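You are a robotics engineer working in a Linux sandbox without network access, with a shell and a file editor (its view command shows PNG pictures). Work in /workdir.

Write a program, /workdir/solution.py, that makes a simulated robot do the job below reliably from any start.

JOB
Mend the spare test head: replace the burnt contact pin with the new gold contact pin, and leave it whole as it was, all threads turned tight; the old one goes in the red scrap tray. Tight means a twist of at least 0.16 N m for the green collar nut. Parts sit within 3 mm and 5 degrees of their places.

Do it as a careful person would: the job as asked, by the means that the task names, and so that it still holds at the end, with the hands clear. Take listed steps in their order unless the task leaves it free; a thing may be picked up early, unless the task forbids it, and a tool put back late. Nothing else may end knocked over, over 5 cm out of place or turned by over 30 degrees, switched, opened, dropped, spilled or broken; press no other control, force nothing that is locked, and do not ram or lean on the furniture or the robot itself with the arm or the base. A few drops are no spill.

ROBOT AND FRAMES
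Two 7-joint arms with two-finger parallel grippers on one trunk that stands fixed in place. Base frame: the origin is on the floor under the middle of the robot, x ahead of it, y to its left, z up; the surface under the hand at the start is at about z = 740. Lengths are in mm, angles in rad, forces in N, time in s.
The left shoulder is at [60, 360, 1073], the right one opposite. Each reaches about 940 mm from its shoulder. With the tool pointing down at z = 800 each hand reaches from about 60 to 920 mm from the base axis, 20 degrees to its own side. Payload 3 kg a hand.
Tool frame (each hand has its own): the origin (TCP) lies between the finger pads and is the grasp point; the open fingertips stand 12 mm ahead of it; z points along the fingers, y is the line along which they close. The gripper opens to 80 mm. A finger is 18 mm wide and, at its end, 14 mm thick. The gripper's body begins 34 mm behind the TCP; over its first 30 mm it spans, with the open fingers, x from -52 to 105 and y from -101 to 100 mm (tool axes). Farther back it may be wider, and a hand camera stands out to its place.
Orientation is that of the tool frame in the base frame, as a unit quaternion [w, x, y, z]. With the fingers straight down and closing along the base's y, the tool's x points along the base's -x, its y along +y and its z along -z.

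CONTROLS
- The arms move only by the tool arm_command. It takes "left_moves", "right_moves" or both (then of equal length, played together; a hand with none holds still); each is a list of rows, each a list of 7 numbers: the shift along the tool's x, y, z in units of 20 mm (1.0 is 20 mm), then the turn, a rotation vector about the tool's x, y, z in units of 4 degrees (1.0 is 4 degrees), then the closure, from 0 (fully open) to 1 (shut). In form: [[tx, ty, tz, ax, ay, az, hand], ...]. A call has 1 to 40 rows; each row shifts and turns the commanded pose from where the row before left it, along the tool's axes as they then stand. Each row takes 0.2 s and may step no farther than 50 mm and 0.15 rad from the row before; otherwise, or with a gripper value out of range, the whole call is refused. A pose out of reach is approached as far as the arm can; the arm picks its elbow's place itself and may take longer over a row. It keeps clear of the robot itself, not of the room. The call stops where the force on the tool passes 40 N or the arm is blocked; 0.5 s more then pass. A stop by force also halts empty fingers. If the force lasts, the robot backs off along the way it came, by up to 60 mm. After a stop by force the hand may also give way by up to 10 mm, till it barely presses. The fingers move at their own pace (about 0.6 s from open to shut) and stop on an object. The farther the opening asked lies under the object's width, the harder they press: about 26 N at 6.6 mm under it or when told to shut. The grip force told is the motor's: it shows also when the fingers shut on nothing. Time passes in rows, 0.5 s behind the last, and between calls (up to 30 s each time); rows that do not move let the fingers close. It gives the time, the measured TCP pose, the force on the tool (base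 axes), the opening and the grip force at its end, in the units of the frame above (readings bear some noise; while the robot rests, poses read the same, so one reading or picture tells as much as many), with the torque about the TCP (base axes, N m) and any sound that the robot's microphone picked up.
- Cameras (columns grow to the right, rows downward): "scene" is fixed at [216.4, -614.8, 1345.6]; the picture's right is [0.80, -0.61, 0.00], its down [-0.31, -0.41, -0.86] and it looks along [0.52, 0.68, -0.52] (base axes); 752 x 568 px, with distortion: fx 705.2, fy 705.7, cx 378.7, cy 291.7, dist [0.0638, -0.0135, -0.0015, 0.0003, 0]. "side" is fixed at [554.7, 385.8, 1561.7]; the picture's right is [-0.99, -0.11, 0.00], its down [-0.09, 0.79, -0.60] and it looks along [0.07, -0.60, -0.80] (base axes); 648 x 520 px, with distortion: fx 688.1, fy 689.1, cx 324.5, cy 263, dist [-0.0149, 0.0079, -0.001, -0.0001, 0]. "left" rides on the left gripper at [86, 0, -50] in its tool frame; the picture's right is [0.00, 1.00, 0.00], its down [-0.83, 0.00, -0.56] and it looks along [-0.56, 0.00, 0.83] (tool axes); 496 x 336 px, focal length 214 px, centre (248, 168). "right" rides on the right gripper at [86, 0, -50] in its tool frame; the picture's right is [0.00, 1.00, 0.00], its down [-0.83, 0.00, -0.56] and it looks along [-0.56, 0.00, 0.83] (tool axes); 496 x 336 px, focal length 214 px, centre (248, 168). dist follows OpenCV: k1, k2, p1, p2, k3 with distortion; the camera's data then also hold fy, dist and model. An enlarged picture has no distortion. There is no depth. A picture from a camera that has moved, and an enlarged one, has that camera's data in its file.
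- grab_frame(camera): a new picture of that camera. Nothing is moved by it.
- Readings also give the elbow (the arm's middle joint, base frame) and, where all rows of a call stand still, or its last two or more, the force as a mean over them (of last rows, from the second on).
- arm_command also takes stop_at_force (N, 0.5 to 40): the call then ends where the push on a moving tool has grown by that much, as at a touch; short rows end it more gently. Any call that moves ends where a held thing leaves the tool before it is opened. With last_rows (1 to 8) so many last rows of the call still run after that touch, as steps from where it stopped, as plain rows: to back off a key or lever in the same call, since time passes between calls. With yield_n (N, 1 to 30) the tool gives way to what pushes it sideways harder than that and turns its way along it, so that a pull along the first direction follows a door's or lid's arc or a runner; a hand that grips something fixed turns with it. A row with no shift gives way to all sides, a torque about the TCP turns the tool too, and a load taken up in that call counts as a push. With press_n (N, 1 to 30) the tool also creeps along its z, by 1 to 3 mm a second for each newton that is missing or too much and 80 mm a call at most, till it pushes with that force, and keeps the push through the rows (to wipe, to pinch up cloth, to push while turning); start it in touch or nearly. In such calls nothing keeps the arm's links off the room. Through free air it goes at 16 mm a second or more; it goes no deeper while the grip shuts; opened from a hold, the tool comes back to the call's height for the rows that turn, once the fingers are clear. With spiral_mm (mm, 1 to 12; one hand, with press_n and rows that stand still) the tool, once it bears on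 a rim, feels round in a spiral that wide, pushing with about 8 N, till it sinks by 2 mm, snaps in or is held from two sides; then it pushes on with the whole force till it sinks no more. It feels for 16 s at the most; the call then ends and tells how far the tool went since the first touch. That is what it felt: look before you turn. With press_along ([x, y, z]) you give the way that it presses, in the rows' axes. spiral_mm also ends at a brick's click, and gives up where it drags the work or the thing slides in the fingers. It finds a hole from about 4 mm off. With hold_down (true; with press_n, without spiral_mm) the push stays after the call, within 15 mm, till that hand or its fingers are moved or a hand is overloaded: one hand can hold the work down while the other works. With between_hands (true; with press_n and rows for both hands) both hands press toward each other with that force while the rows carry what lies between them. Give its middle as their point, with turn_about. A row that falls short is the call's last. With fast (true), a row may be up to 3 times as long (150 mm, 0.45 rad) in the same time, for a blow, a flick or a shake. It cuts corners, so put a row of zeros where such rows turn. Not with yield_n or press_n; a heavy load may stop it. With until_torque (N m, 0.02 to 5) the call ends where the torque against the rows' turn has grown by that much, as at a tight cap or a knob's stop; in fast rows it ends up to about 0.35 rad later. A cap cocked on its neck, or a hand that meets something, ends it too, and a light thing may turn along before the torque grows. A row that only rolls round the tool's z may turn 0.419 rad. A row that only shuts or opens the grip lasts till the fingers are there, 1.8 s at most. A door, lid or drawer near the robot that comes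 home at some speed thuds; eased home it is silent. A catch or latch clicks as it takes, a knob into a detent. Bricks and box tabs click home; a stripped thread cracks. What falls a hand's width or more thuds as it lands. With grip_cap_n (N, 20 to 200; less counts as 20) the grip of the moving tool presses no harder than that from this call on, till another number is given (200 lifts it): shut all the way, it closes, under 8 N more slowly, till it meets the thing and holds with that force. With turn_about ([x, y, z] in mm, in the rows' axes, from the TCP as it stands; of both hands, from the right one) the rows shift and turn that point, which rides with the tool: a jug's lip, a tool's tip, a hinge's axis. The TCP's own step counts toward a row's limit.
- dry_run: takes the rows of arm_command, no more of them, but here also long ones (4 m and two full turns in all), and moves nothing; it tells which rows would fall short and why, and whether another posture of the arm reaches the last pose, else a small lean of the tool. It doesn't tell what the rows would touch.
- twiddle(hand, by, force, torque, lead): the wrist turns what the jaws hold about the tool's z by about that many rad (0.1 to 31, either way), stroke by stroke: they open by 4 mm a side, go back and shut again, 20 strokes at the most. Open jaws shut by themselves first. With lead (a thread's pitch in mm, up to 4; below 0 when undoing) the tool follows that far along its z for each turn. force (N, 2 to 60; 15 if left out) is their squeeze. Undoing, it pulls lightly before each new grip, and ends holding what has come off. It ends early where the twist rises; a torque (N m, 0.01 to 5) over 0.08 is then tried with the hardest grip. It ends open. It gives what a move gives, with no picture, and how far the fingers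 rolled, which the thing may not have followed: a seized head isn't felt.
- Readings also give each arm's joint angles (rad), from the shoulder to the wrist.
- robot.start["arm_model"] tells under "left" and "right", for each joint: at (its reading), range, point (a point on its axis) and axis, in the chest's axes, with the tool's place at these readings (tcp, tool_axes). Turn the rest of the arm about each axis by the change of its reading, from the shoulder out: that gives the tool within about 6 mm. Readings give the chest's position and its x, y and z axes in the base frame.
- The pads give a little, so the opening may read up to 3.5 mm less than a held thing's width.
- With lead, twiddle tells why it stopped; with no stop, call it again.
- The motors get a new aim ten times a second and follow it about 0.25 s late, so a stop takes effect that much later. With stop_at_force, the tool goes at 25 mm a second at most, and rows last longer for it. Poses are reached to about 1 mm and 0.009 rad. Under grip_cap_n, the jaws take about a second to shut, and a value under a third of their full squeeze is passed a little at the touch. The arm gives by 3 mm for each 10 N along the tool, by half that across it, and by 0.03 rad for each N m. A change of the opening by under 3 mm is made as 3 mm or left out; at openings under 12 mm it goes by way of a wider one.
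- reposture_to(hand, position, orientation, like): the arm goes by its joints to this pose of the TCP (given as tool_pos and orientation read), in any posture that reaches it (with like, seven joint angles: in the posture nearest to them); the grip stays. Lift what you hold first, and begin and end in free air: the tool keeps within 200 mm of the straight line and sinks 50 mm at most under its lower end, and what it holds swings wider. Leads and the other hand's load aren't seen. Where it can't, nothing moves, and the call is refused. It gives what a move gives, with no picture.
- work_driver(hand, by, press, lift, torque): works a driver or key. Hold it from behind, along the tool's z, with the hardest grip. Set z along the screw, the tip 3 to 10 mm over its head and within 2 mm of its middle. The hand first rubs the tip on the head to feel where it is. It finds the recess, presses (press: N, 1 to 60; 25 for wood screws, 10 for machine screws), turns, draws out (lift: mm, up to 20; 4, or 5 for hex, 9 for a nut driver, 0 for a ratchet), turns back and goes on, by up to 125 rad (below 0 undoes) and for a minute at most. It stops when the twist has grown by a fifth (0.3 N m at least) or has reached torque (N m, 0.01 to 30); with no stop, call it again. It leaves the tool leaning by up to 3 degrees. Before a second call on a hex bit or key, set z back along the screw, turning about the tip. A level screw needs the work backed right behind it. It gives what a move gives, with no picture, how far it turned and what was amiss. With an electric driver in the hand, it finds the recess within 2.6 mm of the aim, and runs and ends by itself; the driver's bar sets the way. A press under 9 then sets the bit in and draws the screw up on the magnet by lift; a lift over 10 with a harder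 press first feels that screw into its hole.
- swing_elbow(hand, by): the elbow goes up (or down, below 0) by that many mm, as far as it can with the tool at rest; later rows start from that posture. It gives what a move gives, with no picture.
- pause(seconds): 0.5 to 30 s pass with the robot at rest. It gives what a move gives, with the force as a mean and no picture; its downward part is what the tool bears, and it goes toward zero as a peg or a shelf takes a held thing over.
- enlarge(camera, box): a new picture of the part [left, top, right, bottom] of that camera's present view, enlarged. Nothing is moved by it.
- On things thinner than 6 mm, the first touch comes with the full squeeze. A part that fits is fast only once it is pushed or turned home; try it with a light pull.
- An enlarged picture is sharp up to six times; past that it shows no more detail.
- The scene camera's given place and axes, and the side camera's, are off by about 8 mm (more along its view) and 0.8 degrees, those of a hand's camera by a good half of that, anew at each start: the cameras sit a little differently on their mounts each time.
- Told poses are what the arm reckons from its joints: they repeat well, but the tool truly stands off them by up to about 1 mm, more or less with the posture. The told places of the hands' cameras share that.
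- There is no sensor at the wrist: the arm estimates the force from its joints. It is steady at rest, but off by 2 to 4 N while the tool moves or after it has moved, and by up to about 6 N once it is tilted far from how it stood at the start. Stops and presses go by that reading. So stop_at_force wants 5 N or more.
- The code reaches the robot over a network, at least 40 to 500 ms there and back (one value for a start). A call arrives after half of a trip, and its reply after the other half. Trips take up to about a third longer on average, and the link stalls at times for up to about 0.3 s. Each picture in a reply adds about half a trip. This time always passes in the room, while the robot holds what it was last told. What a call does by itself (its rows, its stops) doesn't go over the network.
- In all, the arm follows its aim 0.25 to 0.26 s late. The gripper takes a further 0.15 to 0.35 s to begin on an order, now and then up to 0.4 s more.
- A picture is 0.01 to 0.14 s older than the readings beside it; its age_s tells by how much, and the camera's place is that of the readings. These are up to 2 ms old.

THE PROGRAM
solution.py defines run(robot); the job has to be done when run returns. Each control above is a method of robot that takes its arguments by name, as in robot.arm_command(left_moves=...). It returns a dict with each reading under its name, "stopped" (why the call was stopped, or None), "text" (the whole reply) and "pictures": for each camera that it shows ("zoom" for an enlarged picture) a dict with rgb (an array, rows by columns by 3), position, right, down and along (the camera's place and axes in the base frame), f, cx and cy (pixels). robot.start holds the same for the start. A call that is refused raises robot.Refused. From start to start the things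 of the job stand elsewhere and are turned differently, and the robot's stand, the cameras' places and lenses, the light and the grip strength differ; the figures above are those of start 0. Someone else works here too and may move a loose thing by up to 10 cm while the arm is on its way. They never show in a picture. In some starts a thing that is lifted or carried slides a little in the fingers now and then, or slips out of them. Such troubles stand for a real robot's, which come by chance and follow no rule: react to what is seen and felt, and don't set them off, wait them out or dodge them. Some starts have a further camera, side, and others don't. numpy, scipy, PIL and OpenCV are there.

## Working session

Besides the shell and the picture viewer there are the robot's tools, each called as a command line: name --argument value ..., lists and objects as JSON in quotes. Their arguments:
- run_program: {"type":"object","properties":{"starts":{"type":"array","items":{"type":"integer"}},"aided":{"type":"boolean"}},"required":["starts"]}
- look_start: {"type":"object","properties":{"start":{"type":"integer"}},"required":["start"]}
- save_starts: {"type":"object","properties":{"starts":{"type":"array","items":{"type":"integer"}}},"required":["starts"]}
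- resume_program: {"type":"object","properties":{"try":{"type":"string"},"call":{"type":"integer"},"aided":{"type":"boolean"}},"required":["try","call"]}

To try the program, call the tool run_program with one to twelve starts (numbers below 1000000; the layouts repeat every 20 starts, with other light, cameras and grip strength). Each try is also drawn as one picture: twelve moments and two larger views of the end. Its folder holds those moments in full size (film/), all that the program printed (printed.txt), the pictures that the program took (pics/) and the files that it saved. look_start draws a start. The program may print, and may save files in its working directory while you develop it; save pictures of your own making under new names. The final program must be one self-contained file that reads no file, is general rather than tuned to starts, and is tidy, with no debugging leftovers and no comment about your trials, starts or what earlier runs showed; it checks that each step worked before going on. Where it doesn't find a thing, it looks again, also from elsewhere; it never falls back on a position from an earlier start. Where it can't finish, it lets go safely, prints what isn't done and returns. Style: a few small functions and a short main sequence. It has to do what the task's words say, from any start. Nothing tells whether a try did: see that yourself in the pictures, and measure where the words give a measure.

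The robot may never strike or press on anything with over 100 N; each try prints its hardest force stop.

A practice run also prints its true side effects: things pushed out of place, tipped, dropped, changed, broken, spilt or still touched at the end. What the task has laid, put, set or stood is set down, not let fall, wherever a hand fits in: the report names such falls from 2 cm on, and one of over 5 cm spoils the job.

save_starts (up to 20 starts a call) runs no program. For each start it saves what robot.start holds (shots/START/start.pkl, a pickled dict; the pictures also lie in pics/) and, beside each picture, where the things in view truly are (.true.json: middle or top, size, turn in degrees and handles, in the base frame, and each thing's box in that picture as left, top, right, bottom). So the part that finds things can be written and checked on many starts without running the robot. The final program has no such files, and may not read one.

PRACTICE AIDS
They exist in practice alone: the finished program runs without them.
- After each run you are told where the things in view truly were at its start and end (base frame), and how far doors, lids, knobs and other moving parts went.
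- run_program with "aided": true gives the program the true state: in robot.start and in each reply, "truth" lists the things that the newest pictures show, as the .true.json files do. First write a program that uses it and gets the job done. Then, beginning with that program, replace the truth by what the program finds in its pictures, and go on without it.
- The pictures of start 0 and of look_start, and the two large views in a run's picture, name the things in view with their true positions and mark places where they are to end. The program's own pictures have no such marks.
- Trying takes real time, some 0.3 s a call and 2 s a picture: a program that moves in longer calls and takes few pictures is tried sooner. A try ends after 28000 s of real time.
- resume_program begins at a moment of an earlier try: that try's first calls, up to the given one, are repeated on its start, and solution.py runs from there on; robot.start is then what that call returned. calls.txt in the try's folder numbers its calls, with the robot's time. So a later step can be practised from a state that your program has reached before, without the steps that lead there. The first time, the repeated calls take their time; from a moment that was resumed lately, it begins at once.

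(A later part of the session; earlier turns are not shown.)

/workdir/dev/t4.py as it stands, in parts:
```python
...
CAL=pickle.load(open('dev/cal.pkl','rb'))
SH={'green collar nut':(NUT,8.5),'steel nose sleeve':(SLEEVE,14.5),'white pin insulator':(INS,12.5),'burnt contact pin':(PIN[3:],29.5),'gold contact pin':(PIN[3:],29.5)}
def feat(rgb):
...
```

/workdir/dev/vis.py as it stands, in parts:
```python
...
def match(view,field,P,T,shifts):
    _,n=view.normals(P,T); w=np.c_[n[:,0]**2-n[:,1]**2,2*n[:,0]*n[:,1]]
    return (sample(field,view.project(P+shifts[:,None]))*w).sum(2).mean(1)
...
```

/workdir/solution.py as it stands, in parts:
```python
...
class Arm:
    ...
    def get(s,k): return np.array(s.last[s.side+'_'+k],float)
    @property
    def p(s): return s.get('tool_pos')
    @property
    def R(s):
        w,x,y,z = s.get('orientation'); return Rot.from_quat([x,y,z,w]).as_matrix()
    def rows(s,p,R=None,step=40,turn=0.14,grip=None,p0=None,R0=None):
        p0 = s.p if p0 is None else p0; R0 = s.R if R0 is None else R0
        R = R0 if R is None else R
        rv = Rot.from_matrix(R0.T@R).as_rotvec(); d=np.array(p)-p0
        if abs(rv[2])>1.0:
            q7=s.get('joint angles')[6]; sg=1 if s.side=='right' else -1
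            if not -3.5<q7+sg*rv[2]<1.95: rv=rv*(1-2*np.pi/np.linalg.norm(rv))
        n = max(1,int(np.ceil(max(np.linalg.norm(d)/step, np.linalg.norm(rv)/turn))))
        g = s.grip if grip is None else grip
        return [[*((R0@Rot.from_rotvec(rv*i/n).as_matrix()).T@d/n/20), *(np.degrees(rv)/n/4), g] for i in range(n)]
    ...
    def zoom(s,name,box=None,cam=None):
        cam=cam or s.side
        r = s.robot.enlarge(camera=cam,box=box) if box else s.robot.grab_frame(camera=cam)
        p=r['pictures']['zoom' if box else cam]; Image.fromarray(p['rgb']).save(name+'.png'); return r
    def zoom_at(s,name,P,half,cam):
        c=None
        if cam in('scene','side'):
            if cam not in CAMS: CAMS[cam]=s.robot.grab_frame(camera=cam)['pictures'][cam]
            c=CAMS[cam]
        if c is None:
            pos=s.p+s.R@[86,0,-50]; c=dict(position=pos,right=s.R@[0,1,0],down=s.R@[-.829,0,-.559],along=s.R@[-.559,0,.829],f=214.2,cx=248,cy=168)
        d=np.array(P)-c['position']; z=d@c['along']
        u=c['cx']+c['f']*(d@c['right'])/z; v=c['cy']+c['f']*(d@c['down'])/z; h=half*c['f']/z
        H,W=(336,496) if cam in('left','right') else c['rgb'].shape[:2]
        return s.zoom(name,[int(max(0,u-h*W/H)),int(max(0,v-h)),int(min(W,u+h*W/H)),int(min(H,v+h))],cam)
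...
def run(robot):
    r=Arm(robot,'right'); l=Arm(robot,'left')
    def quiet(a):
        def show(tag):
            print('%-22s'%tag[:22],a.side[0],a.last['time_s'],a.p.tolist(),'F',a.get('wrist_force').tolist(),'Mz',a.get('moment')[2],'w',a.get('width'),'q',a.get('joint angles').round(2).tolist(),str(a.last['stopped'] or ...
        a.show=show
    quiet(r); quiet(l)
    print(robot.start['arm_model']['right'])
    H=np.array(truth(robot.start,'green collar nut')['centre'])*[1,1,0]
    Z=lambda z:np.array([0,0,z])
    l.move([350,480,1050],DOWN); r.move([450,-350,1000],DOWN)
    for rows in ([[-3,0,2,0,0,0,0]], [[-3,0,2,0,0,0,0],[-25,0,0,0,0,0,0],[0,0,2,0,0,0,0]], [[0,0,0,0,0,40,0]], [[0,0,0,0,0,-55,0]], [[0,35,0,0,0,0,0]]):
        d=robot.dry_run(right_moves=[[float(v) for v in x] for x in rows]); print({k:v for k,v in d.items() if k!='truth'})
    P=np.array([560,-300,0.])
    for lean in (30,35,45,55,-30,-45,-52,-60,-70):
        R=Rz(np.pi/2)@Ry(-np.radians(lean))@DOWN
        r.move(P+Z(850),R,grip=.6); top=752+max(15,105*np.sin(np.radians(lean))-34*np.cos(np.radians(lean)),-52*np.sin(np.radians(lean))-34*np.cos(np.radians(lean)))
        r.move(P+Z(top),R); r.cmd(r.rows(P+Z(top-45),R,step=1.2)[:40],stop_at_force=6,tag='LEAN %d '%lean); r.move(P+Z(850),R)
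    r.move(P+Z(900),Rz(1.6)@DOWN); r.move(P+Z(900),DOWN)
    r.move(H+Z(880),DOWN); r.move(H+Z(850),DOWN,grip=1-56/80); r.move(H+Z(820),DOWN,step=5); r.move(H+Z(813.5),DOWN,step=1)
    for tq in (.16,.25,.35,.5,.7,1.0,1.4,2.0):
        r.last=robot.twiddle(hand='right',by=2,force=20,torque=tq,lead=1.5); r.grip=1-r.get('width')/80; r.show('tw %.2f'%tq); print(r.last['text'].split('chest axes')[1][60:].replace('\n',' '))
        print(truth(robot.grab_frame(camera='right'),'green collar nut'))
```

```bash
cd /workdir; cat > dev/core.py <<'E'
"""Mend the test head: strip it, scrap the burnt pin, fit the gold pin and build the head up again.

Lengths are in mm, angles in rad. A tool pose is [x, y, z, yaw, lean]: with both angles zero the
fingers point down and close along y; a lean tips them about that line, away from the hand camera.
"""
from itertools import product

import cv2
import numpy as np
from scipy.ndimage import binary_closing, distance_transform_edt
from scipy.optimize import least_squares
from scipy.spatial.transform import Rotation

UP = np.array([0., 0., 1.])
TABLE, TRAY_FLOOR, TRAY_RIM, NECK = 740, 744, 764, 802
CARRY, VANTAGE = 890, 1000
LEAD, THREAD_DEPTH, TWIST = 1.5, 5, 0.3
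MATCH = 0.38
CELL = 4

# Colours: bounds on log red/green, log green/blue and log brightness, against those of the table.
BARE = (-.06, -.07, -.8), (.08, .07, .4)
RED = (.35, -9, -9), (9, 9, 9)
GREEN = (-9, -.2, -9), (-.25, 9, 9)
GOLD = (-.1, .07, -9), (.25, 9, 9)
WHITE = (-.17, -.2, -.45), (-.06, -.04, 9)
STEEL = (-.17, -.2, -9), (-.04, -.04, 9)
SOOT = (-.2, -.4, -9), (.3, -.05, -.5)
BROWN = (.03, .03, 0), (.35, .4, 9)

# Profiles of the turned parts: (height, radius) from the foot up, the head's from its neck.
PIN = [(.3, 3), (1.15, 3.9), (14, 3.9), (14, 5.9), (32, 5.9), (34.5, 2.5), (55.3, 2.5), (58.8, 1)]
INSULATOR = [(0, 6.3), (.4, 9.5), (23.9, 9.5), (25, 8.5), (25, 2.9)]
SLEEVE = [(0, 9.9), (.25, 14.35), (2.3, 14.4), (3, 12.55), (27.4, 12.55), (29, 11), (29, 4.4)]
NUT = [(0, 15.3), (.7, 19.8), (17, 19.65), (17, 13.2)]
HEAD = [(-7.3, 19.8), (9, 19.65), (9, 12.9), (9, 12.55), (27.4, 12.55), (29, 11), (29, 4.4),
        (29, 2.5), (41.3, 2.5), (44.8, 1)]


class Mishap(Exception):
    """A step did not work and can be tried again."""


class Unfinished(Exception):
    """The job cannot go on."""


def turn(vector):
    return Rotation.from_rotvec(vector).as_matrix()


def tool_axes(yaw, lean):
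    return turn(yaw * UP) @ turn([0, np.pi - lean, 0])


def wrap(angle, middle=0):
    return middle + (angle - middle + np.pi) % (2 * np.pi) - np.pi


def apart(a, b):
    return np.linalg.norm(a[..., :2] - b[..., :2], axis=-1)


def lattice(*ticks):
    return np.stack(np.meshgrid(*ticks, indexing='ij'), -1).reshape(-1, len(ticks))


def square(reach, step):
    ticks = np.arange(-reach, reach + .01, step)
    return lattice(ticks, ticks, [0])


def raised(pose, by):
    return pose + [0, 0, by, 0, 0]


def above(pose):
    """The pose at a height where the hand and its load pass over the head."""
    return raised(pose, max(0, CARRY + 40 * abs(pose[4]) - pose[2]))


class Part:
    """A turned part. Its point lies on its axis, where the fingers take it."""

    def __init__(self, name, colour, profile, grip=0, seat=0, sunk=0):
        self.name, self.colour, self.sunk = name, colour, sunk
        self.profile = np.array(profile) - [grip, 0]
        self.width = 2 * np.interp(-8, *self.profile.T)
        self.seat = (seat + grip) * UP
        self.point, self.axis, self.threaded = None, UP, False

    def shape(self, axis):
        """What shows of the profile: an upright pin has its tail in a hole."""
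        return self.profile[self.sunk if axis[2] > .9 else 0:]

    def depth(self, rise):
        """How far it reaches below its point when its axis has that upward component."""
        return (self.profile @ [-rise, np.sqrt(max(0, 1 - rise ** 2))]).max()


# ---------------------------------------------------------------- seeing

class View:
    """A hand camera's picture. mount is the shift and turn of that camera from its told place."""

    def __init__(self, picture, mount, table_tint):
        self.picture, self.mount = picture, mount
        self.told = np.column_stack([picture[key] for key in ('right', 'down', 'along')])
        self.tone = cv2.GaussianBlur(np.log(picture['rgb'].astype('f4') + 12), (0, 0), 1)
        self.tint = self.tone @ [[1, 0, 0], [-1, 1, 1], [0, -1, 0]] - table_tint

    @property
    def eye(self):
        return self.picture['position'] + self.told @ self.mount[:3]

    def project(self, points):
        seen = (points - self.eye) @ (self.told @ turn(self.mount[3:]))
        centre = [self.picture['cx'] - .5, self.picture['cy'] - .5]
        return seen[..., :2] / np.maximum(seen[..., 2:], 1) * self.picture['f'] + centre

    def scale(self, points):
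        return self.picture['f'] / ((points - self.eye) @ self.told[:, 2])

    def normals(self, points, tangents):
        along = self.project(points + .01 * tangents) - self.project(points) + 1e-12
        return along[:, ::-1] * [1, -1] / np.linalg.norm(along, axis=1, keepdims=True)

    def mask(self, colour):
        return ((self.tint > colour[0]) & (self.tint < colour[1])).all(2).astype('f4')

    def edges(self, blur):
        """Each pixel's edge direction as a doubled angle, of length 1 where the edge is clear."""
        smooth = cv2.GaussianBlur(self.tone, (0, 0), blur)
        dy, dx = np.array(np.gradient(smooth, axis=(0, 1))) * np.hypot(blur, 1)
        xx, yy, xy = (dx * dx).sum(2), (dy * dy).sum(2), (dx * dy).sum(2)
        return (np.dstack([xx - yy, 2 * xy]) / (xx + yy + .001)[..., None]).astype('f4')


def sample(image, pixels):
    return cv2.remap(image, pixels.astype('f4'), None, cv2.INTER_LINEAR)


def outline(profile, point, axis, eye, gap):
    """Points and tangents of those rims and flanks of a turned part that the eye can see."""
    height = (eye - point) @ axis
    outward = eye - point - height * axis
    distance = np.linalg.norm(outward)
    rows = [(r * np.cos(a), r * np.sin(a), z, -np.sin(a), np.cos(a), 0) for z, r in profile
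            for a in np.linspace(0, 2 * np.pi, int(6.3 * r / gap) + 4, endpoint=False)]
    for (z0, r0), (z1, r1) in zip(profile, profile[1:]):
        if z1 - z0 > 3 and r0 < distance:
            x, y = r0 / distance, np.sqrt(1 - (r0 / distance) ** 2)
            for z, side in product(np.arange(z0 + gap / 2, z1, gap), (-1, 1)):
                r = np.interp(z, (z0, z1), (r0, r1))
                rows.append((r * x, r * y * side, z, 0, 0, 1))
    points, tangents = np.hsplit(np.array(rows), 2)
    sight = ([distance, 0, height] - points) / np.hypot(distance, height)
    x, y, z = (points + np.geomspace(.3, 70, 40)[:, None, None] * sight).T
    free = (np.hypot(x, y) > np.interp(z, *profile.T, left=0, right=0) - .05).all(1)
    axes = np.array([outward / distance, np.cross(axis, outward) / distance, axis])
    return point + points[free] @ axes, tangents[free] @ axes


def search(view, part, poses, shifts=np.zeros((1, 3)), step=.5):
    """For each pose (point, axis) the shift that best suits edges and colour, the best match first."""
    edges = view.edges(max(.5, .5 * step * view.scale(poses[0][0])))
    coloured, found = view.mask(part.colour), []
    for point, axis in poses:
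        rim, tangents = outline(part.shape(axis), point, axis, view.eye, 2 * step)
        inner = rim - .3 * np.cross(axis, np.cross(rim - point, axis))
        x, y = view.normals(rim, tangents).T
        along = sample(edges, view.project(rim + shifts[:, None])) * np.c_[x * x - y * y, 2 * x * y]
        tinted = sample(coloured, view.project(inner + shifts[:, None]))
        scores = along.sum(2).mean(1) * np.minimum(1, 3 * tinted.mean(1))
        found.append((scores.max(), point + shifts[scores.argmax()], axis))
    return sorted(found, key=lambda match: -match[0])


def trace(view, points, tangents, reach):
    """The strongest edge within reach across each outline point: pixels, normals in mm, weights."""
    pixels, normals = view.project(points), view.normals(points, tangents)
    scale, steps = view.scale(points)[:, None], np.linspace(-reach, reach, 21)
    line = sample(view.tone, pixels[:, None] + (steps * scale)[..., None] * normals[:, None])
    slope = np.linalg.norm(line[:, 2:] - line[:, :-2], axis=2) / (reach / 5)
    peak = slope.max(1)
    crest = np.maximum(slope - .7 * peak[:, None], 1e-9)
    offset = (crest @ steps[1:-1] / crest.sum(1))[:, None]
    clear = (peak > slope[:, [0, -1]].max(1)) & line.all((1, 2))
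    weights = clear * peak ** 2 / (peak ** 2 + .015) * np.sqrt(20 / len(points))
    return pixels + normals * offset * scale, normals / scale, weights


def refine(views, profile, point, axis, shift, tilt=0, remount=0, starts=None):
    """Fit a part's point and axis, and the camera's mount, to the edges in these views.

    shift, tilt and remount tell how far each may be off; starts, where the part shows in each view.
    """
    spread = np.r_[shift, [tilt] * 3, remount * np.array([6, 6, 12, .01, .01, .01])]
    mount, first_mount = views[0].mount, views[0].mount.copy()

    def place(guess):
        change = guess * spread
        mount[:] = first_mount + change[6:]
        return point + change[:3], turn(change[3:6])

    def misfit(guess):
        centre, turned = place(guess)
        terms = [guess]
        for view, rim, pixels, normals, weights in traces:
            gap = ((view.project(centre + rim @ turned.T) - pixels) * normals).sum(1) / .15
            terms.append(weights * gap / (1 + gap ** 2 / 4) ** .25)
        return np.concatenate(terms)

    best = np.zeros(12)
    for reach in 2, 1.5, 1, .6, .6:
        centre, turned = place(best)
        traces = []
        for view, start in zip(views, starts or [centre] * len(views)):
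            rim, tangents = outline(profile, start, turned @ axis, view.eye, 1)
            traces.append((view, (rim - start) @ turned, *trace(view, rim, tangents, reach)))
        best, starts = least_squares(misfit, best, method='lm').x, None
    centre, turned = place(best)
    return centre, turned @ axis


# ---------------------------------------------------------------- moving

class Hand:
    """One arm with its gripper and camera."""

    def __init__(self, robot, side):
        self.robot, self.side, self.sign = robot, side, {'left': 1, 'right': -1}[side]
        self.shoulder = np.array([60, 360 * self.sign, 1073.])
        self.mount, self.table_tint, self.closure = np.zeros(6), 0, 0.
        self.load = self.hold = self.neck = None
        self.note(robot.start)
        self.first = View(robot.start['pictures'][side], self.mount, 0), self.pose[:3], self.axes

    def note(self, reply):
        """Take over a reply's readings and tell why the call stopped, if it did."""
        position, orientation, joints, self.opening = (
            reply[f'{self.side}_{key}'] for key in ('tool_pos', 'orientation', 'joint angles', 'width'))
        self.axes = axes = Rotation.from_quat(np.roll(orientation, -1)).as_matrix()
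        yaw = wrap(np.arctan2(-axes[0, 1], axes[1, 1]), self.sign * (joints[6] - .4))
        self.pose = np.r_[position, yaw, np.arctan2(-axes[2, 0], -axes[2, 2])]
        stopped = reply.get('stopped') or ''
        if self.load and ('left the tool' in stopped or self.opening < self.load.width / 2):
            lost, self.load = self.load, None
            raise Mishap(f'the {lost.name} slipped out of the fingers')
        return stopped

    def rows(self, stops, step, swing):
        """Rows from the measured pose through these poses, at most step mm and swing rad each."""
        rows, pose, axes = [], self.pose, self.axes
        for stop in stops:
            way = stop - pose
            count = max(np.linalg.norm(way[:3]) / step, np.linalg.norm(way[3:]) / swing)
            for goal in np.linspace(pose, stop, min(int(count), 38) + 2)[1:]:
                goal_axes = tool_axes(*goal[3:])
                twist = Rotation.from_matrix(axes.T @ goal_axes).as_rotvec(degrees=True)
                rows.append(np.r_[(goal - pose)[:3] @ axes / 20, twist / 4, self.closure].tolist())
                pose, axes = goal, goal_axes
        return rows

    def command(self, rows, still=1, **options):
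        rows = rows + [[0] * 6 + [self.closure]] * still
        return self.note(self.robot.arm_command(**{f'{self.side}_moves': rows}, **options))

    def reaches(self, *poses):
        stops = [stop for pose in poses for stop in (above(pose), pose, above(pose))][:-1]
        reply = self.robot.dry_run(**{f'{self.side}_moves': self.rows(stops, 200, .7)})
        return 'fall short' not in reply['text']

    def move(self, pose, step=40):
        if self.command(self.rows([pose], step, .135)):
            raise Mishap(f'the {self.side} hand was stopped on its way')

    def feel(self, pose, heights):
        """Go down through these heights over the pose, ever slower, until a touch."""
        for height in heights:
            step = np.clip(height / 6, 1.3, 5)
            if self.command(self.rows([raised(pose, height)], step, .02), stop_at_force=6):
                break
        return self.pose[2] - pose[2]

    def jaws(self, opening):
        self.closure = float(1 - opening / 80)
        self.command([])

    def twiddle(self, by, **options):
        reply = self.robot.twiddle(hand=self.side, by=by, lead=float(LEAD * np.sign(by)), **options)
        stopped = self.note(reply)
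        self.closure = 1. if 'still held' in stopped else max(0., 1 - self.opening / 80)
        return stopped

    def let_go(self):
        width, self.load = self.load.width, None
        self.jaws(width + 16)

    def rise(self):
        if above(self.pose)[2] > self.pose[2] + 10:
            self.move(above(self.pose), step=8)

    def hover(self, point, height, yaw=0):
        """Stand over the point, or as near to that as the arm comes with ease."""
        self.rise()
        self.closure = 1. if self.load else 0.
        place = self.shoulder + (point - self.shoulder) * min(1, 770 / apart(point, self.shoulder))
        y = self.sign * max(self.sign * place[1], -200)
        self.move(np.array([max(place[0], 330), y, height, yaw, 0]))

    def rest(self):
        self.rise()
        self.move(np.array([380, 480 * self.sign, 1050, 0, 0]))

    def look(self, point=None, half=40):
        """The camera's whole picture, or an enlarged one that reaches half mm around the point."""
        if point is None:
            picture = self.robot.grab_frame(camera=self.side)['pictures'][self.side]
        else:
            view, position, axes = self.first
            point = position + axes @ ((point - self.pose[:3]) @ self.axes)
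            size = np.array(view.tone.shape[1::-1])
            span = size * np.clip(half * view.scale(point) / size[1], 1 / 12, 1 / 2)
            centre = np.clip(view.project(point), span, size - span)
            box = np.r_[centre - span, centre + span].astype(int).tolist()
            picture = self.robot.enlarge(camera=self.side, box=box)['pictures']['zoom']
        return View(picture, self.mount, self.table_tint)


def gripper_hull(opening):
    """Points that fill the fingers, palm, bracket, camera and wrist, in the tool frame."""
    inner, outer = opening / 2, opening / 2 + 16
    boxes = [(-9, 9, inner, outer, -34, 12), (-9, 9, -outer, -inner, -34, 12),
             (-32, 32, -100, 100, -90, -34), (-52, -32, -35, 35, -90, -44),
             (60, 102, -25, 25, -80, -52), (-55, 55, -55, 55, -260, -110)]
    return [lattice(*(np.linspace(a, b, int(b - a) // 15 + 2) for a, b in np.reshape(box, (3, 2))))
            for box in boxes]


class Bench:
    """The two hands, one of them at work, and a chart of where bare table and red tray were seen."""

    def __init__(self, robot):
        self.hands = Hand(robot, 'left'), Hand(robot, 'right')
        self.hand, self.relief = self.hands[1], None
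        self.cells = lattice(np.arange(100, 1200, CELL), np.arange(-700, 700, CELL), [0])
        self.cells = self.cells.reshape(1100 // CELL, -1, 3)
        self.charts = {colour: np.zeros(self.cells.shape[:2], bool) for colour in (BARE, RED)}

    def use(self, hand):
        if hand is not self.hand:
            self.hand.rest()
        self.hand = hand
        return hand

    def hand_for(self, point):
        return self.use(self.hands[0 if point[1] > self.hand.neck[1] + 40 else 1])

    def index(self, points):
        steps = np.round((points - self.cells[0, 0])[..., :2] / CELL).astype(int)
        return tuple(np.clip(steps, 0, np.array(self.cells.shape[:2]) - 1).T)

    def survey(self):
        """Chart what the camera sees short of the fingers. What is wide counts as tall."""
        view = self.hand.look()
        for colour, height in (BARE, TABLE), (RED, TRAY_RIM - 6):
            pixels = view.project(self.cells + height * UP)
            seen = ((pixels > 2) & (pixels < np.array(view.tone.shape[1::-1]) * [.99, .63])).all(2)
            self.charts[colour][seen] = sample(cv2.blur(view.mask(colour), (3, 3)), pixels)[seen] > .5
        inside = CELL * distance_transform_edt(~(self.charts[BARE] | self.charts[RED]))
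        height = np.minimum(1.7 * inside, 20) + 1.7 * np.maximum(inside - 30, 0)
        self.relief = np.where(self.charts[RED], TRAY_RIM, TABLE + height)

    def room(self, colour):
        """For each cell, how far that colour reaches all around it."""
        chart = self.charts[colour]
        return CELL * distance_transform_edt(binary_closing(chart, iterations=5) if colour == RED else chart)

    def strain(self, pose, hull):
        """A pose's cost: for what the hand may touch, for a stretched arm and for a twisted wrist."""
        axes, cost = tool_axes(*pose[3:]), 0
        for box in hull:
            points = pose[:3] + box @ axes.T
            radius = apart(points, self.hand.neck)
            head = NECK + np.interp(radius, [4, 14, 21, 24, 40, 44], [45, 29, 9, -27, -27, -52])
            ground = np.where(radius < 75, head, self.relief[self.index(points)])
            cost += max(0, (ground - points[:, 2]).max()) / 4
        stretch = np.linalg.norm(pose[:3] - 207 * axes[:, 2] - self.hand.shoulder)
        return cost + max(0, stretch - 780) / 10 + .4 * abs(pose[3]) + 2 * abs(pose[4])


# ---------------------------------------------------------------- finding

def find_head(hand, head):
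    """Look over the table for green things, and take the nearest that has the head's outline."""
    for y in -40, -200, 120:
        hand.table_tint = 0
        hand.hover(np.array([520, y, 0]), VANTAGE)
        wide = hand.look()
        hand.table_tint = np.median(wide.tint[wide.mask(BROWN) > 0], axis=0)
        spots = lattice(np.arange(350, 900, 4), np.arange(-400, 400, 4), [NECK + 5])
        green = cv2.blur(View(wide.picture, hand.mount, hand.table_tint).mask(GREEN), (3, 3))
        spots = spots[sample(green, wide.project(spots)[None])[0] > .6]
        while len(spots):
            spot = spots[0] * [1, 1, 0] + [15, 0, NECK]
            score, point, _ = search(hand.look(spot, 60), head, [(spot, UP)], square(30, 1.5), 1.5)[0]
            if score > .7 * MATCH:
                return point
            spots = spots[apart(spots, spot) > 30]
    raise Unfinished('the test head was not found')


def calibrate(bench, head):
    """Work out the camera's mounting error and the head's place from views all around the head."""
    hand = bench.hand
    for _ in range(2):
        point, views, starts = find_head(hand, head), [], []
        for back, height, yaw in (60, 950, 0), (30, 900, -.8), (20, 880, 0), (20, 890, 1.4), (40, 920, .5):
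            hand.hover(point - [back, 0, 0], height, -hand.sign * yaw)
            views.append(hand.look(point + 15 * UP, 48))
            starts.append(search(views[-1], head, [(point, UP)], square(24, 1), 1)[0][1])
            point = np.mean(starts, axis=0)
        hand.neck, _ = refine(views, head.profile, point, UP, [20, 20, 0], remount=1, starts=starts)
        if all(search(view, head, [(hand.neck, UP)])[0][0] > MATCH for view in views):
            hand.hover(hand.neck + [-150, 120 * hand.sign, 0], VANTAGE)
            return bench.survey()
        hand.mount[:] = 0
    raise Unfinished('the views of the test head do not agree')


def confirm(hand, part, reach=3):
    """Whether a close look shows the part about where it is thought to be; its point is brought up to date."""
    view = hand.look(part.point + part.profile[:, 0].mean() * part.axis)
    score, point, axis = search(view, part, [(part.point, part.axis)], square(reach, .5))[0]
    if score < MATCH:
        return False
    part.point, _ = refine([view], part.shape(axis), point, axis, [2, 2, 0])
    return True


def triangulate(hand, part, first, point, axis):
    """Check a match in the first view by one from aside, and place the part by both."""
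    hand.hover(hand.pose[:3] + [0, 130 * (1 if hand.pose[1] < 0 else -1), 0], VANTAGE)
    second = hand.look(point + 15 * UP, 55)
    ray = (first.eye - point) / (first.eye - point)[2]
    shifts = (np.arange(-8, 40, 1.5)[:, None, None] * ray + square(3, 1.5)).reshape(-1, 3)
    poses = [(point, turn(angle * UP) @ axis) for angle in (-.2, -.1, 0, .1, .2)]
    _, point, axis = search(second, part, poses, shifts, 1.5)[0]
    point, axis = refine([first, second], part.shape(axis), point, axis, [3, 3, 3], .1)
    if min(search(view, part, [(point, axis)], step=1)[0][0] for view in (first, second)) < MATCH:
        return False
    part.point, part.axis = point, np.sign(axis[2]) * UP if abs(axis[2]) > .99 else axis
    return True


def seek(bench, part, near):
    """Search the head, then the table patch by patch outward from near, for the part in any attitude."""
    hand = bench.hand
    axes = [UP, -UP] + [turn(angle * UP)[0] for angle in np.arange(0, 6.2, np.pi / 12)]
    patches = sorted(near * [1, 1, 0] + square(390, 130), key=lambda patch: apart(patch, near))
    patches = [patch for patch in patches if (abs(patch - hand.neck)[:2] < [300, 450]).all()]
    for yaw, patch in product((0, -1.2 * hand.sign), [None] + patches):
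        if patch is None:
            poses, shifts = [(hand.neck + part.seat, UP)], lattice([-2, 0, 2], [-2, 0, 2], range(-6, 40, 2))
        else:
            poses = [(patch + (TABLE + 3 + part.depth(axis[2])) * UP, axis) for axis in axes]
            shifts = square(70, 2)
        centre = poses[0][0]
        hand.hover(np.minimum(centre - [30, 0, 0], hand.neck + [120, 999, 999]), VANTAGE, yaw)
        view = hand.look(centre, 100)
        for score, point, axis in search(view, part, poses, shifts, 2)[:2]:
            if score > .9 * MATCH and triangulate(hand, part, view, point, axis):
                return
    raise Unfinished(f'the {part.name} was not found')


def find(bench, part):
    """Bring the part's pose and the chart around it up to date, with the nearer hand above it."""
    near = bench.hand.pose[:3]
    for _ in range(3):
        hand = bench.hand_for(part.point)
        hand.hover(part.point - [30, 0, 0], CARRY + 15)
        if confirm(hand, part):
            return bench.survey()
        seek(bench, part, near if apart(near, part.point) < 0 else part.point)
    raise Mishap(f'the {part.name} does not show clearly')


# ---------------------------------------------------------------- handling

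def holding_pose(hold, target, yaw, pitch):
    """The tool pose that has the held part's point on the target and its axis pitched from upright."""
    offset, axis = hold
    lean = wrap(np.arctan2(-axis[0], -axis[2]) - pitch)
    return np.r_[target - tool_axes(yaw, lean) @ offset, yaw, lean]


def hold_of(part, position, axes):
    """The part's point and axis in the frame of a tool."""
    return (part.point - position) @ axes, part.axis @ axes


def plan(bench, part, spot, pitches):
    """The least strained grasp from which the part can be put on the spot; the yaw and pitch for that."""
    hand, hull = bench.hand, gripper_hull(part.width + 16)
    yaws = grasp_yaws = -hand.sign * np.radians(np.arange(-60, 241, 30))
    if abs(part.axis[2]) < 1:
        grasp_yaws = wrap(np.arctan2(part.axis[1], part.axis[0]) + np.array([0, np.pi]), -1.6 * hand.sign)
    position = part.point + max(0, 16.5 - part.depth(part.axis[2])) * UP
    options = []
    for yaw, lean in product(grasp_yaws, np.radians([0] if part.threaded else range(-45, 31, 15))):
        grasp = np.r_[position, yaw, lean]
        hold, cost, ends = hold_of(part, position, tool_axes(yaw, lean)), bench.strain(grasp, hull), []
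        for end_yaw, pitch in product(yaws, pitches):
            end = holding_pose(hold, spot + part.depth(np.cos(pitch)) * UP, end_yaw, pitch)
            if abs(end[4]) < 1.4:
                ends.append((cost + bench.strain(end, hull), grasp, end, pitch))
        options += sorted(ends, key=lambda option: option[0])[:4]
    for _, grasp, end, pitch in sorted(options, key=lambda option: option[0])[:80]:
        if hand.reaches(grasp, end):
            return grasp, end[3], pitch
    raise Unfinished(f'the {part.name} is out of reach')


def straddle(hand, part, grasp):
    """Bring the open fingers down on both sides of the part, checking on the way that it is still there."""
    hand.move(above(grasp))
    hand.closure = float(1 - (part.width + 16) / 80)
    hand.move(raised(grasp, 50), step=20)
    planned = part.point
    if not confirm(hand, part):
        raise Mishap(f'the {part.name} has moved')
    if hand.feel(grasp + np.r_[part.point - planned, 0, 0], (30, 8, 0)) > 3:
        raise Mishap(f'the fingers did not get around the {part.name}')


def pick(hand, part, grasp):
    straddle(hand, part, grasp)
    hand.hold = hold_of(part, hand.pose[:3], hand.axes)
    if part.threaded:
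        part.threaded = not any('come off' in hand.twiddle(-31, force=25, torque=1) for _ in range(4))
        hand.hold = np.zeros(3), -UP
    else:
        hand.jaws(0)
    if part.threaded or not -4 < hand.opening - part.width < 2.5:
        hand.jaws(part.width + 16)
        raise Mishap(f'the {part.name} is not in the fingers')
    hand.load = part
    hand.rise()


def inspect(hand):
    """Measure how the part sits in the fingers, in which it may have slid."""
    part = hand.load
    point, axis = hand.pose[:3] + hand.axes @ hand.hold[0], hand.axes @ hand.hold[1]
    view = hand.look(point - 8 * axis, 34)
    poses = [(point, turn(angle * hand.axes[:, 1]) @ axis) for angle in (0,)]
    shifts = lattice([0], np.arange(-1.5, 1.6, .5), np.arange(-5, 8, .5)) @ hand.axes.T
    _, start, axis = search(view, part, poses, shifts)[0]
    point, axis = refine([view], part.profile, point, axis, [1, 1, 2], .03, starts=[start])
    hand.hold = (point - hand.pose[:3]) @ hand.axes, axis @ hand.axes


def lower(hand, spot, yaw, pitch, ground):
    """Set the held part down on the spot: on ground of that colour or, without one, on the head."""
    part = hand.load
    target = spot + part.depth(np.cos(pitch)) * UP
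    hand.move(above(holding_pose(hand.hold, target, yaw, pitch)))
    inspect(hand)
    pose = holding_pose(hand.hold, target, yaw, pitch)
    if ground:
        hand.move(raised(pose, 45), step=20)
        view = hand.look()
        if sample(view.mask(ground), view.project(spot + square(12, 3))[None]).mean() < .6:
            raise Mishap(f'the place for the {part.name} has changed')
        short = hand.feel(pose, (12, -4))
    else:
        short = hand.feel(pose, (55, 40, 28, 18, 9, -3))
        if short > 4:
            hand.command([], still=3, press_n=8, spiral_mm=4, press_along=(-hand.axes[2]).tolist())
            short = hand.feel(np.r_[hand.pose[:2], pose[2:]], (-3,))
    if short > 7:
        raise Mishap(f'the {part.name} stopped {short:.0f} mm short')
    part.point, part.axis = hand.pose[:3] + hand.axes @ hand.hold[0], UP
    hand.let_go()
    hand.rise()


def free_spot(bench):
    """A clear place on the table in front of the head."""
    cost = apart(bench.cells, bench.hand.neck + [-140, -70, 0]) + 50 * np.maximum(0, 55 - bench.room(BARE))
    return bench.cells.reshape(-1, 3)[cost.argmin()] + TABLE * UP


def tray_spot(bench):
    """The middle of the scrap tray; it is looked for anew where the chart does not show it whole."""
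    for offset in (-60, -200), (-120, 0), (-150, -300), (-60, 200):
        room = bench.room(RED)
        if room.max() > 42:
            return bench.cells[room > room.max() - 5].mean(0) + TRAY_FLOOR * UP
        bench.hand.hover(bench.hand.neck + np.r_[offset, 0], VANTAGE)
        bench.survey()
    raise Unfinished('the red scrap tray was not found')


def bring(bench, part, arrived, where, pitches, ground=None):
    """Take the part to the spot that where gives, as often as it takes for a look to show it arrived."""
    for _ in range(10):
        try:
            if not bench.hand.load:
                find(bench, part)
                if arrived():
                    return
                route = where, pitches, ground
                if part.axis[2] < -.7 and not ground:
                    route = free_spot, np.radians([105, -105]), BARE
                grasp, yaw, pitch = plan(bench, part, route[0](bench), route[1])
                pick(bench.hand, part, grasp)
            if route[2]:
                bench.hand.hover(route[0](bench) - [15, 0, 0], CARRY + 15)
                bench.survey()
            lower(bench.hand, route[0](bench), yaw, pitch, route[2])
        except Mishap as mishap:
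            print(f'Trying again: {mishap}.')
    raise Unfinished(f'the {part.name} did not get to its place')


def take_off(bench, part):
    part.point = bench.hand.neck + part.seat - part.threaded * THREAD_DEPTH * UP
    bring(bench, part, lambda: apart(part.point, bench.hand.neck) > 30, free_spot, [0], BARE)


def scrap(bench, pin):
    def in_tray():
        return pin.point[2] < TRAY_RIM + 5 and bench.room(RED)[bench.index(pin.point)] > 10

    pin.point = bench.hand.neck + pin.seat
    bring(bench, pin, in_tray, tray_spot, np.radians([55, -55, 90, -90]), RED)


def fit(bench, part):
    def seated():
        return np.linalg.norm(part.point - bench.hand.neck - part.seat) < 3 and part.axis[2] == 1

    bring(bench, part, seated, lambda _: bench.hand.neck + part.seat - part.depth(1) * UP, [0])


def tighten(bench, nut):
    """Turn the nut down until it holds the twist, and see that it has gone all the way."""
    for twist in TWIST, TWIST, .8 * TWIST:
        fit(bench, nut)
        hand, nut.threaded = bench.hand, True
        try:
            straddle(hand, nut, np.r_[nut.point, 0, 0])
            hand.jaws(0)
            hand.feel(hand.pose, (-3,))
            tight = any('torque asked' in hand.twiddle(25, force=20, torque=twist) for _ in range(3))
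            hand.jaws(nut.width + 20)
            hand.hover(hand.neck - [30, 0, 0], CARRY)
            nut.point = hand.neck + nut.seat - THREAD_DEPTH * UP
            if tight and confirm(hand, nut) and apart(nut.point, hand.neck) < 1:
                return
        except Mishap as mishap:
            print(f'Trying again: {mishap}.')
        take_off(bench, nut)
    raise Unfinished('the nut did not turn tight')


def withdraw(bench):
    """Set down what is still held and take the hand away."""
    hand = bench.hand
    try:
        if hand.load:
            spot = free_spot(bench)
            hand.hover(spot, CARRY)
            hand.feel(np.r_[spot, 0, 0], (60, 10))
            hand.let_go()
        hand.rest()
    except Mishap as mishap:
        print(f'The hand is not clear: {mishap}.')


def run(robot):
    head = Part('test head', GREEN, HEAD)
    nut = Part('collar nut', GREEN, NUT, grip=19.5, seat=THREAD_DEPTH - 8)
    sleeve = Part('nose sleeve', STEEL, SLEEVE, grip=21)
    insulator = Part('insulator', WHITE, INSULATOR, grip=20)
    burnt_pin = Part('burnt pin', SOOT, PIN, grip=30, seat=-14, sunk=3)
    gold_pin = Part('gold pin', GOLD, PIN, grip=30, seat=-14, sunk=3)
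    bench = Bench(robot)
    try:
        for hand in bench.hands:
            bench.use(hand)
            calibrate(bench, head)
            if hand.side == 'left':
                seek(bench, gold_pin, hand.neck + [0, 150, 0])
        nut.threaded = True
        for part in nut, sleeve, insulator:
            take_off(bench, part)
        scrap(bench, burnt_pin)
        for part in gold_pin, insulator, sleeve:
            fit(bench, part)
        tighten(bench, nut)
        print('The test head is mended.')
    except (Unfinished, Mishap, robot.Refused) as reason:
        print(f'The test head is not mended: {reason}.')
    withdraw(bench)
E
cat > dev/spy.py <<'E'


# ======================= dev harness (not part of the solution) =======================
import pickle, time, functools, traceback
np.set_printoptions(precision=1, suppress=True, linewidth=200)
LOG=[]; TRUTH={}; STATE={}; HOOKS={}
NAMES={'collar nut':('green collar nut',8.5),'nose sleeve':('steel nose sleeve',14.5),'insulator':('white pin insulator',12.5),'burnt pin':('burnt contact pin',29.5),'gold pin':('gold contact pin',29.5),'test head':('steel nose sleeve',14.5)}
class Spy:
    def __init__(s,r): s.r=r; s.start=r.start; s.Refused=r.Refused; s.t=0; s.eat(r.start); s.dry=0
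    def eat(s,rep):
        for t in rep.get('truth') or []:
            if 'centre' in t:
                old=TRUTH.get(t['name']); TRUTH[t['name']]=t; b=STATE.get('bench')
                held=b and b.hand.load and NAMES[b.hand.load.name][0]==t['name']
                if old and not held and np.linalg.norm(np.subtract(old['centre'],t['centre']))>6: print('      ** truth',t['name'],old['centre'],'->',t['centre'],'tilt',t['tilt'])
    def __getattr__(s,name):
        def call(**kw):
            rep=getattr(s.r,name)(**kw); s.eat(rep); s.t=rep.get('time_s',s.t)
            if name in('grab_frame','enlarge'):
                pic=list(rep['pictures'].values())[0]; b=STATE['bench']; h=b.hand
                LOG.append(dict(tag=STATE.get('tag',''),side=kw['camera'],pic=pic,truth=rep.get('truth'),pose=h.pose.copy(),axes=h.axes.copy(),mount=h.mount.copy(),tint=h.table_tint,neck=h.neck,load=h.load and h.load.name,hold=h.hold))
            elif name=='dry_run':
                s.dry+=1
                if 'short' in rep['text']: print('      dry',rep['text'][:110])
            elif name=='twiddle': print('      twiddle',kw['by'],'t',s.t,rep[kw['hand']+'_tool_pos'],'w',rep[kw['hand']+'_width'],'rolled',rep['text'].split('fingers rolled:')[-1].replace('\n',' ')[:150])
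            elif name=='arm_command':
                side='left' if 'left_moves' in kw else 'right'
                if rep['stopped'] or 'spiral_mm' in kw: print('      stop',s.t,rep[side+'_tool_pos'],'F',rep[side+'_wrist_force'],'w',rep[side+'_width'],str(rep['stopped'])[:90 if 'spiral_mm' not in kw else 200], rep['text'].split('chest axes')[1][70:].replace('\n',' ') if 'spiral_mm' in kw else '')
            return rep
        return call
def off(part,point=None,axis=None):
    n,h=NAMES[part.name]; t=TRUTH.get(n); point=part.point if point is None else point; axis=part.axis if axis is None else axis
    if point is None: return ''
    mid=point+(h+part.profile[0,0]-(PIN[0][0] if 'pin' in part.name else 0))*axis
    return 'mid %s tilt %.1f'%(mid,np.degrees(np.arccos(np.clip(axis[2],-1,1))))+(' | err %s true tilt %s'%(mid-t['centre'],t['tilt']) if t else '')
def spy(name,after=None):
    f=globals()[name]
    @functools.wraps(f)
    def g(*a,**k):
        part=next((x for x in a if isinstance(x,Part)),None) or STATE['bench'].hand.load
        old=STATE.get('tag',''); STATE['tag']=name+':'+(part.name if part else ''); STATE['scores']=[]
        try: r=f(*a,**k)
        finally: STATE['tag']=old
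        print('%6.1f #%d %s %s:'%(STATE['robot'].t,len(LOG),name,part.name if part else ''),after(r,part,*a) if after else '',flush=True)
        if name in HOOKS: HOOKS[name](part,*a)
        return r
    globals()[name]=g
_search=search
def search(*a,**k):
    r=_search(*a,**k); STATE.setdefault('scores',[]).append(round(float(r[0][0]),2)); return r
sc=lambda:str(STATE['scores'][-12:])
spy('find_head',lambda r,p,*a:f'{r} {sc()} tint {np.round(a[0].table_tint*100)}')
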